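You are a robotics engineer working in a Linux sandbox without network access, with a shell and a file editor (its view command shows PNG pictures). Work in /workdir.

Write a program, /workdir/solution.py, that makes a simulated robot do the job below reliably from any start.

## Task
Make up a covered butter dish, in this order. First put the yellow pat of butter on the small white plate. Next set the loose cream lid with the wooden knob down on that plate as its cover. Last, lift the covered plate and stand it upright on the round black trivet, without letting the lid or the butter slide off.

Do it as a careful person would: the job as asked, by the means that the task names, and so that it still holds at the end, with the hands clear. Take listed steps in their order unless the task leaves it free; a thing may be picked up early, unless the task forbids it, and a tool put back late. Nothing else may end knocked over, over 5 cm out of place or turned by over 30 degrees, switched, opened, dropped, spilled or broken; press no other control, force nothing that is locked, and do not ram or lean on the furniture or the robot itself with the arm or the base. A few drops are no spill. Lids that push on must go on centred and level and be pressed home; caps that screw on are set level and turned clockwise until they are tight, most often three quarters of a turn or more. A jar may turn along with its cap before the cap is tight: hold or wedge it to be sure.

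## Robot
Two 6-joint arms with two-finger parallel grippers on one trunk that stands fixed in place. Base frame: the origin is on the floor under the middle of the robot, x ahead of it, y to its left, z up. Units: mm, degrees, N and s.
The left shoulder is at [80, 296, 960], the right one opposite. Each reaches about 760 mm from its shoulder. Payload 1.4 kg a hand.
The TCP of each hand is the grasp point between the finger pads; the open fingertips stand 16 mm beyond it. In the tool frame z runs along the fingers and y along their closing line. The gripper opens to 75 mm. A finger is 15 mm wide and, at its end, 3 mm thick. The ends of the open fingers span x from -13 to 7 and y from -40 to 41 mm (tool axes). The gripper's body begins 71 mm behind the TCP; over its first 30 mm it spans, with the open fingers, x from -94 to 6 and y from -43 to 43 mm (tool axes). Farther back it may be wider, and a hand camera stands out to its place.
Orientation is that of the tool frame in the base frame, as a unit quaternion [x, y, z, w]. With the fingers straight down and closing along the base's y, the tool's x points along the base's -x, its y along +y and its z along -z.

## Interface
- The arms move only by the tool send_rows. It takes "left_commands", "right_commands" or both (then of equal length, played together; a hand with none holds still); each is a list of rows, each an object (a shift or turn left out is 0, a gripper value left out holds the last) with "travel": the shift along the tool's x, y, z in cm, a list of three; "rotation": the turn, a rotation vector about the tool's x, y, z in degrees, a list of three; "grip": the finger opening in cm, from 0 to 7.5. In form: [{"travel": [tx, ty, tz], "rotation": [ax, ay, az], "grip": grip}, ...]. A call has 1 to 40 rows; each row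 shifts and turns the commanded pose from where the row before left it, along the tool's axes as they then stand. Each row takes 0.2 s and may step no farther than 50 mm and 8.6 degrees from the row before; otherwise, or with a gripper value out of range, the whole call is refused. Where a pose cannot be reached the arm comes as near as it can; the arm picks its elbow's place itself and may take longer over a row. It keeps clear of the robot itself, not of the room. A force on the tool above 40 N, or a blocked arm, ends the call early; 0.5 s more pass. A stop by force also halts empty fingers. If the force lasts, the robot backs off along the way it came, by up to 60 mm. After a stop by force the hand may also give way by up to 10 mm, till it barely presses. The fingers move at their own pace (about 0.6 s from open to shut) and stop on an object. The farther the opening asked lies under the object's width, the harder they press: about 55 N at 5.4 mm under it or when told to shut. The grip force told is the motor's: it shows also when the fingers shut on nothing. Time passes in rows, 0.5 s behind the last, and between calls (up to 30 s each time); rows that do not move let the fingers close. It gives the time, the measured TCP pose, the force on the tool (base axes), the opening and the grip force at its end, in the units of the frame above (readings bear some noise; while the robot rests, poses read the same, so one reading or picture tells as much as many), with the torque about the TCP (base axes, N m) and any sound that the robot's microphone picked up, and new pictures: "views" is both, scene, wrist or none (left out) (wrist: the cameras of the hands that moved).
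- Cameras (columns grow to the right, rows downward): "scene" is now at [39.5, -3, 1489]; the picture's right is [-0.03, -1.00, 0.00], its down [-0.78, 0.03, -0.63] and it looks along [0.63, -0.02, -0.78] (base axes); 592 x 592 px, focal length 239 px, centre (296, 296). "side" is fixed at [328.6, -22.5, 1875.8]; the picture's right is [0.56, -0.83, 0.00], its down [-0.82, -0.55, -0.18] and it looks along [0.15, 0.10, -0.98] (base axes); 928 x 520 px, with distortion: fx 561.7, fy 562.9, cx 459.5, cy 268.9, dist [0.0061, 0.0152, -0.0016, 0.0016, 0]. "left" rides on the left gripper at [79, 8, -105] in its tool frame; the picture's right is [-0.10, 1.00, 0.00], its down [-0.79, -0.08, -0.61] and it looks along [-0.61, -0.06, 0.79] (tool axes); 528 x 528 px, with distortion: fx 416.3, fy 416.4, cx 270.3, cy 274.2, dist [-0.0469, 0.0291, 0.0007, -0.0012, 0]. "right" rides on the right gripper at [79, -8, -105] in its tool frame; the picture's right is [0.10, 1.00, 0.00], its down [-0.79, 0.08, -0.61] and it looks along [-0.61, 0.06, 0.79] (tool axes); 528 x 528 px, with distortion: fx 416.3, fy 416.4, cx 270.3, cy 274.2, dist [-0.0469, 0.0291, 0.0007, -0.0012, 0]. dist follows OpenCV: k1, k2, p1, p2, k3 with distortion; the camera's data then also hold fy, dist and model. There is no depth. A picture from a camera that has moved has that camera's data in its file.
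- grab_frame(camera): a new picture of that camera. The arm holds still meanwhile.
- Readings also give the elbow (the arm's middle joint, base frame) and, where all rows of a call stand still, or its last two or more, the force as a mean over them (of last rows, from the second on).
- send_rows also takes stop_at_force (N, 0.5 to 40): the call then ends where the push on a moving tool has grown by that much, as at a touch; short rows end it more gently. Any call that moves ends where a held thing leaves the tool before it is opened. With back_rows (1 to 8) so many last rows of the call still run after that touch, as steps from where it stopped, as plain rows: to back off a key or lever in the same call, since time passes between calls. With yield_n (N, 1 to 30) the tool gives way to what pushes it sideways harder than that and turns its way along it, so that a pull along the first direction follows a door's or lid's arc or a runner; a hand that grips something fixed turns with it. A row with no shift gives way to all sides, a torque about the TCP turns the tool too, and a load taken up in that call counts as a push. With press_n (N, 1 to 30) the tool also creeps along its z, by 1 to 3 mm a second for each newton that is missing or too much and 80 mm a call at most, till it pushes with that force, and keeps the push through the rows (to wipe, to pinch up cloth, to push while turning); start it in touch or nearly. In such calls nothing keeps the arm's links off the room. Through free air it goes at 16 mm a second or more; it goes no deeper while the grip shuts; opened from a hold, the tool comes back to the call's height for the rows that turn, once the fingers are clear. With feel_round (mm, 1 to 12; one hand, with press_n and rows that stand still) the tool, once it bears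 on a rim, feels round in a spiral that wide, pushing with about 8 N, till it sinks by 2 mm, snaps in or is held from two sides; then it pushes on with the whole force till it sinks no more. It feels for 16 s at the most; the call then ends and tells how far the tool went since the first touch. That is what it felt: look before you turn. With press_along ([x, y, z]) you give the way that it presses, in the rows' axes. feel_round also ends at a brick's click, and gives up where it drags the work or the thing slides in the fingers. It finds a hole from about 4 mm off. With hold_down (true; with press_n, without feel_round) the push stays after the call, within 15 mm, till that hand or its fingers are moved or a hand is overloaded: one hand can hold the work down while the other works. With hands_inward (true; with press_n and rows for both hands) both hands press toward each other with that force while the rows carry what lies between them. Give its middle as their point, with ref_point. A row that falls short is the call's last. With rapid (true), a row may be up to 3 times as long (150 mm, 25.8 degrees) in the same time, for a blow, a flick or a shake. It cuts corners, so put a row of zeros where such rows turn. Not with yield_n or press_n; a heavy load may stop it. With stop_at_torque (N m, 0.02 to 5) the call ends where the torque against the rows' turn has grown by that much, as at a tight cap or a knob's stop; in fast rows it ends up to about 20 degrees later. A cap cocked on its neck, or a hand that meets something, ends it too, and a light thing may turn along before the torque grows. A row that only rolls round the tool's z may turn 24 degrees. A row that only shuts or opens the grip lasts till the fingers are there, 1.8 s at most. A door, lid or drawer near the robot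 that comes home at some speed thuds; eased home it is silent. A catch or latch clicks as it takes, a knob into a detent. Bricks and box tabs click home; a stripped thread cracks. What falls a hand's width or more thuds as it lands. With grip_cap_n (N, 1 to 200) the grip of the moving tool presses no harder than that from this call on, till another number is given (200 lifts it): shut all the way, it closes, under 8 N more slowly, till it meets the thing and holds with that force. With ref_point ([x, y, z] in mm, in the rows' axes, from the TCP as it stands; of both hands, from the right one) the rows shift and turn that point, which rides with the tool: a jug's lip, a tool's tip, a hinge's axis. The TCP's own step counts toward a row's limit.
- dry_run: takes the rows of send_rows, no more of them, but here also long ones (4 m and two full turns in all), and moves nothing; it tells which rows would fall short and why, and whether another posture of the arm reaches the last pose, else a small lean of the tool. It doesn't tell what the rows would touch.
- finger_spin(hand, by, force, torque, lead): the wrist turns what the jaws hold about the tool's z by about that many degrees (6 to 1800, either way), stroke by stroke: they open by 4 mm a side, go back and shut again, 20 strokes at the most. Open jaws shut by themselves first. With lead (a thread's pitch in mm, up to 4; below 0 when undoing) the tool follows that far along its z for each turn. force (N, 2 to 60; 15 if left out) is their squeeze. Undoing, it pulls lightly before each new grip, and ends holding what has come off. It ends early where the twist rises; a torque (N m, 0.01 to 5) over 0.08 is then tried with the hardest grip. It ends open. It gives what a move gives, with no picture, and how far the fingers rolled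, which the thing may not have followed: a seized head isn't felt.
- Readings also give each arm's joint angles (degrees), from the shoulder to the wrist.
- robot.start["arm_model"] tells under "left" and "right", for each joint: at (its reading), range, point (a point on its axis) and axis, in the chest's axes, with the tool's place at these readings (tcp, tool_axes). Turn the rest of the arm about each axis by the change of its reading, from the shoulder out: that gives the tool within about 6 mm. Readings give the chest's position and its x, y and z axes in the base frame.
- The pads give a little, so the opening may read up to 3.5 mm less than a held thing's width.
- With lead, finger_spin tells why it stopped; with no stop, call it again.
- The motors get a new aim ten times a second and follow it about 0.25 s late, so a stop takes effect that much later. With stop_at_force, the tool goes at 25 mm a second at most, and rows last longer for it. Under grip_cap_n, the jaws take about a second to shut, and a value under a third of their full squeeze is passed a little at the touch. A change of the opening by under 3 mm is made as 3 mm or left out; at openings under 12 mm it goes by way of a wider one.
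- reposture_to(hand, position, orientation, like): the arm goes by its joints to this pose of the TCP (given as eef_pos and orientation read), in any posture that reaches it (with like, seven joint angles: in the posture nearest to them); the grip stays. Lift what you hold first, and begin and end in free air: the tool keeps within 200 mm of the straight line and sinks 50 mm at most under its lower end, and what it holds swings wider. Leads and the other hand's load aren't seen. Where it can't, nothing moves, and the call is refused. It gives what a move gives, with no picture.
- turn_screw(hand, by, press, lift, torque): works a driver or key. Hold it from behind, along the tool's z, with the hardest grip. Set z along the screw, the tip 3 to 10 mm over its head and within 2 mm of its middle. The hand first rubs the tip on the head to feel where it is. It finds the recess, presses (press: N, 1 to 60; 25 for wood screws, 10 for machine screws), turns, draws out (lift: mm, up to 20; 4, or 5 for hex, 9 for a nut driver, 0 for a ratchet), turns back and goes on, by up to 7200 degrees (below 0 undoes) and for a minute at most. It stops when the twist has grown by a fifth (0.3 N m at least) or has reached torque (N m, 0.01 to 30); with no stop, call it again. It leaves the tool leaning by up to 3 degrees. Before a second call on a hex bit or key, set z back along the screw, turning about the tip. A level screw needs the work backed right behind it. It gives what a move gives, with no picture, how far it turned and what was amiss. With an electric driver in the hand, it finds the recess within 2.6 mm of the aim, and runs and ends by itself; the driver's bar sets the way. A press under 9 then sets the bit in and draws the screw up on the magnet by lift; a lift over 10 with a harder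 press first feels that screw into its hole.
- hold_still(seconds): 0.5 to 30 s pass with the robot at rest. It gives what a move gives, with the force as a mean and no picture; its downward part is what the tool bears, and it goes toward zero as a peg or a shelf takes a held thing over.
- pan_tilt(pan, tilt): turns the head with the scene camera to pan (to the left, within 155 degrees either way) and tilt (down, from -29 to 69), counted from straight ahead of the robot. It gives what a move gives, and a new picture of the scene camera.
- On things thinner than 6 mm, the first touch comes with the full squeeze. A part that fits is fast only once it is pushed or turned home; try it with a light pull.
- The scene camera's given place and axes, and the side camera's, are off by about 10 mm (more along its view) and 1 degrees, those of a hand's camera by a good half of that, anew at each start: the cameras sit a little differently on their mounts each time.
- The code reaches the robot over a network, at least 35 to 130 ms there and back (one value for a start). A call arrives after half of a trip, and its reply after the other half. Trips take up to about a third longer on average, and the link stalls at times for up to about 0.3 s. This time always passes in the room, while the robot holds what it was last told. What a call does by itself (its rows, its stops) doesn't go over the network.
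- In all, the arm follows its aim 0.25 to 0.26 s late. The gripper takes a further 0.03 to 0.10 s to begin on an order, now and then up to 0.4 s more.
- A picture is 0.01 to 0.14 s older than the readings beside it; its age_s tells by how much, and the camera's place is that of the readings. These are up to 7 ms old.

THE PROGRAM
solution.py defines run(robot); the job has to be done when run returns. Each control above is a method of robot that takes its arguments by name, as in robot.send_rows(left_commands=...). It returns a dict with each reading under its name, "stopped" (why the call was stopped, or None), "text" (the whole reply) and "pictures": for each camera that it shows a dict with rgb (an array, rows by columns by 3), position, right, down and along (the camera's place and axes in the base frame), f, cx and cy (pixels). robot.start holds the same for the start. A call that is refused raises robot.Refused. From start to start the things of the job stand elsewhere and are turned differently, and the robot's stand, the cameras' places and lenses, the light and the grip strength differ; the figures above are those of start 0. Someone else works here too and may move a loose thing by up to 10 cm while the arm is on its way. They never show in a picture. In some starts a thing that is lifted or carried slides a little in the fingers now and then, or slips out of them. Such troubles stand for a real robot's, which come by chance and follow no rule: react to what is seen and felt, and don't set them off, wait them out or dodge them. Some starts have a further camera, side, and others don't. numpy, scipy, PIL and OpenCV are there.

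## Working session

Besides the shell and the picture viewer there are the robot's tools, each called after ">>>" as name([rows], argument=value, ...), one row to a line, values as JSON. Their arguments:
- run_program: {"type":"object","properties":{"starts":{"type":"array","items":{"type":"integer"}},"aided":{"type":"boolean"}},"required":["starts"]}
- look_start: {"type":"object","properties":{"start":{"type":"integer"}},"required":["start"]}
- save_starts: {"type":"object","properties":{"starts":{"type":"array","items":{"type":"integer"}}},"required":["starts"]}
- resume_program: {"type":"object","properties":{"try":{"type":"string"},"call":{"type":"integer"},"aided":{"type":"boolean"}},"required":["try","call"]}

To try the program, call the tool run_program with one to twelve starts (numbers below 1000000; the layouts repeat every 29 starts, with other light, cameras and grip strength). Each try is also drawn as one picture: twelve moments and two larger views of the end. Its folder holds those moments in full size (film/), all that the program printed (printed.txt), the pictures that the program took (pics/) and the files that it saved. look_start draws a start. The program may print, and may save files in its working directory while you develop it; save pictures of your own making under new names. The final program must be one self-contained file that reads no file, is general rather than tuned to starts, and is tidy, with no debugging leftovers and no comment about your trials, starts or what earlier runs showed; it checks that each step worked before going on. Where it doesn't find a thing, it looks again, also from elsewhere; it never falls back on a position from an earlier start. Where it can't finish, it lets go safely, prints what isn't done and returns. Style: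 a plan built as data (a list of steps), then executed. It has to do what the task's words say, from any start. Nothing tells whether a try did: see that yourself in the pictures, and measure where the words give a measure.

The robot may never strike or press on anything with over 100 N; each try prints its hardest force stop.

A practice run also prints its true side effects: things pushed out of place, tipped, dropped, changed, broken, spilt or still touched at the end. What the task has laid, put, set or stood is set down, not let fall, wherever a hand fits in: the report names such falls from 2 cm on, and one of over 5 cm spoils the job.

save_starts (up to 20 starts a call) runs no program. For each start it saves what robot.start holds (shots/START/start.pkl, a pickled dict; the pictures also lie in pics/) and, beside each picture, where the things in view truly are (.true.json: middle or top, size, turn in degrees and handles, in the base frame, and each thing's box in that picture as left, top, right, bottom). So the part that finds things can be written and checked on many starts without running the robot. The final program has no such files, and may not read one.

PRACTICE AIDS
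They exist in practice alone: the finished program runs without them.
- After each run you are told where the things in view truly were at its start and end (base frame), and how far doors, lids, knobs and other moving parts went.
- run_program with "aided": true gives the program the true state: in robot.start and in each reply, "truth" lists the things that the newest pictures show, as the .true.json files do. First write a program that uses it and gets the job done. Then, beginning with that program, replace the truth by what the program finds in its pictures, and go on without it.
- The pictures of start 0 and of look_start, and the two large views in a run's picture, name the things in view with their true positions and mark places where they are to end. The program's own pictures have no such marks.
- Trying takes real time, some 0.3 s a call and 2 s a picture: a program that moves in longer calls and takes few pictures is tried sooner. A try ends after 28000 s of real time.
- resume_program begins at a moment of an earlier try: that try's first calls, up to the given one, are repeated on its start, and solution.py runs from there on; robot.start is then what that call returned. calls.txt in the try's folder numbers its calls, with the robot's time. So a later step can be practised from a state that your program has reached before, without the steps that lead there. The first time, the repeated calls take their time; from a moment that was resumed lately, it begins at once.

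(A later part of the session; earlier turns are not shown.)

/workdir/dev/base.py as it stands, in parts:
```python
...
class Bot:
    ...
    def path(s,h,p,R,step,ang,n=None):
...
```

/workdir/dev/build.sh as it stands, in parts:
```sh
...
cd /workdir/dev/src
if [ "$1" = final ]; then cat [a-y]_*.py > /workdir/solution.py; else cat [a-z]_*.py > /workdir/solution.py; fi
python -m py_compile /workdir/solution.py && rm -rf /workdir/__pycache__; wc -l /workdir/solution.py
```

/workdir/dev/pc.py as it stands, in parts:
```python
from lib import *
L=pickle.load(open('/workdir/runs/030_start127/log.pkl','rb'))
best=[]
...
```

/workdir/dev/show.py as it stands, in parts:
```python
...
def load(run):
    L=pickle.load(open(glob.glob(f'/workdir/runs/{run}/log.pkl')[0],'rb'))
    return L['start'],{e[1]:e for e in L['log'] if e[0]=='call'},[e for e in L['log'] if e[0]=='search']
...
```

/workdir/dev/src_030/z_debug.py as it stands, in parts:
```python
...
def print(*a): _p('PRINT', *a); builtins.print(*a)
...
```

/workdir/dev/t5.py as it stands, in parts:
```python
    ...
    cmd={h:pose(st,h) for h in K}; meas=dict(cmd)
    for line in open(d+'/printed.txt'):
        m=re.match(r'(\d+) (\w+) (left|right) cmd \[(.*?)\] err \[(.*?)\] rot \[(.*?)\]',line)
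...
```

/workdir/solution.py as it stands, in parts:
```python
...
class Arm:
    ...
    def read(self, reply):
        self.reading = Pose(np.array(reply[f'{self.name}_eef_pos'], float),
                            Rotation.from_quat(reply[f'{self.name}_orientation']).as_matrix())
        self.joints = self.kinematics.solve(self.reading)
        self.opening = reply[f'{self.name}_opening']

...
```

```bash
cd /workdir; python - <<'EOF'
import glob,pickle,os
seen=set()
for d in sorted(glob.glob('runs/0*')):
    r=d[5:8]
    if r in seen or r>'027': continue
    seen.add(r)
    p=d+'/log.pkl'; aided='?'
    if os.path.exists(p):
        try:
            L=pickle.load(open(p,'rb')); st=L['start'] if isinstance(L,dict) and 'start' in L else None
            if st is not None: aided=bool(st.get('truth'))
        except Exception as e: pass
    if aided is not True: print(d,aided,sum(1 for _ in open(d+'/solution.py')),repr(open(d+'/printed.txt').read()[-60:]))
EOF
tail -qn1 runs/018_*/printed.txt | sort | uniq -c
```

```text
runs/008_start0 False 1035 'EXC <run_path>.Setback: the right arm cannot reach a pose\n'
runs/009_start2 ? 1175 'here it was\nNot done: stand the covered plate on the trivet\n'
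runs/011_start10 ? 1218 'The covered dish is on the trivet.\n'
runs/012_start0 ? 1266 'here it was\nNot done: stand the covered plate on the trivet\n'
runs/013_start0 ? 1274 'The covered dish is on the trivet.\n'
runs/014_start10 ? 1274 'The covered dish is on the trivet.\n'
runs/015_start15 ? 1326 'The covered dish is on the trivet.\n'
runs/016_start30 ? 1326 'as tipped in the fingers\nThe covered dish is on the trivet.\n'
runs/017_start29 ? 1359 'The covered dish is on the trivet.\n'
runs/018_start20 ? 1272 ' is now the measured one\nThe covered dish is on the trivet.\n'
runs/019_start26 ? 1359 'The covered dish is on the trivet.\n'
runs/020_start1 ? 1389 ' is now the measured one\nThe covered dish is on the trivet.\n'
runs/021_start1 ? 1418 'e plate with the lid; stand the covered plate on the trivet\n'
runs/027_start100 False 1455 'The covered dish is on the trivet.\n'
      1 Not done: cover the plate with the lid; stand the covered plate on the trivet
      9 The covered dish is on the trivet.
```

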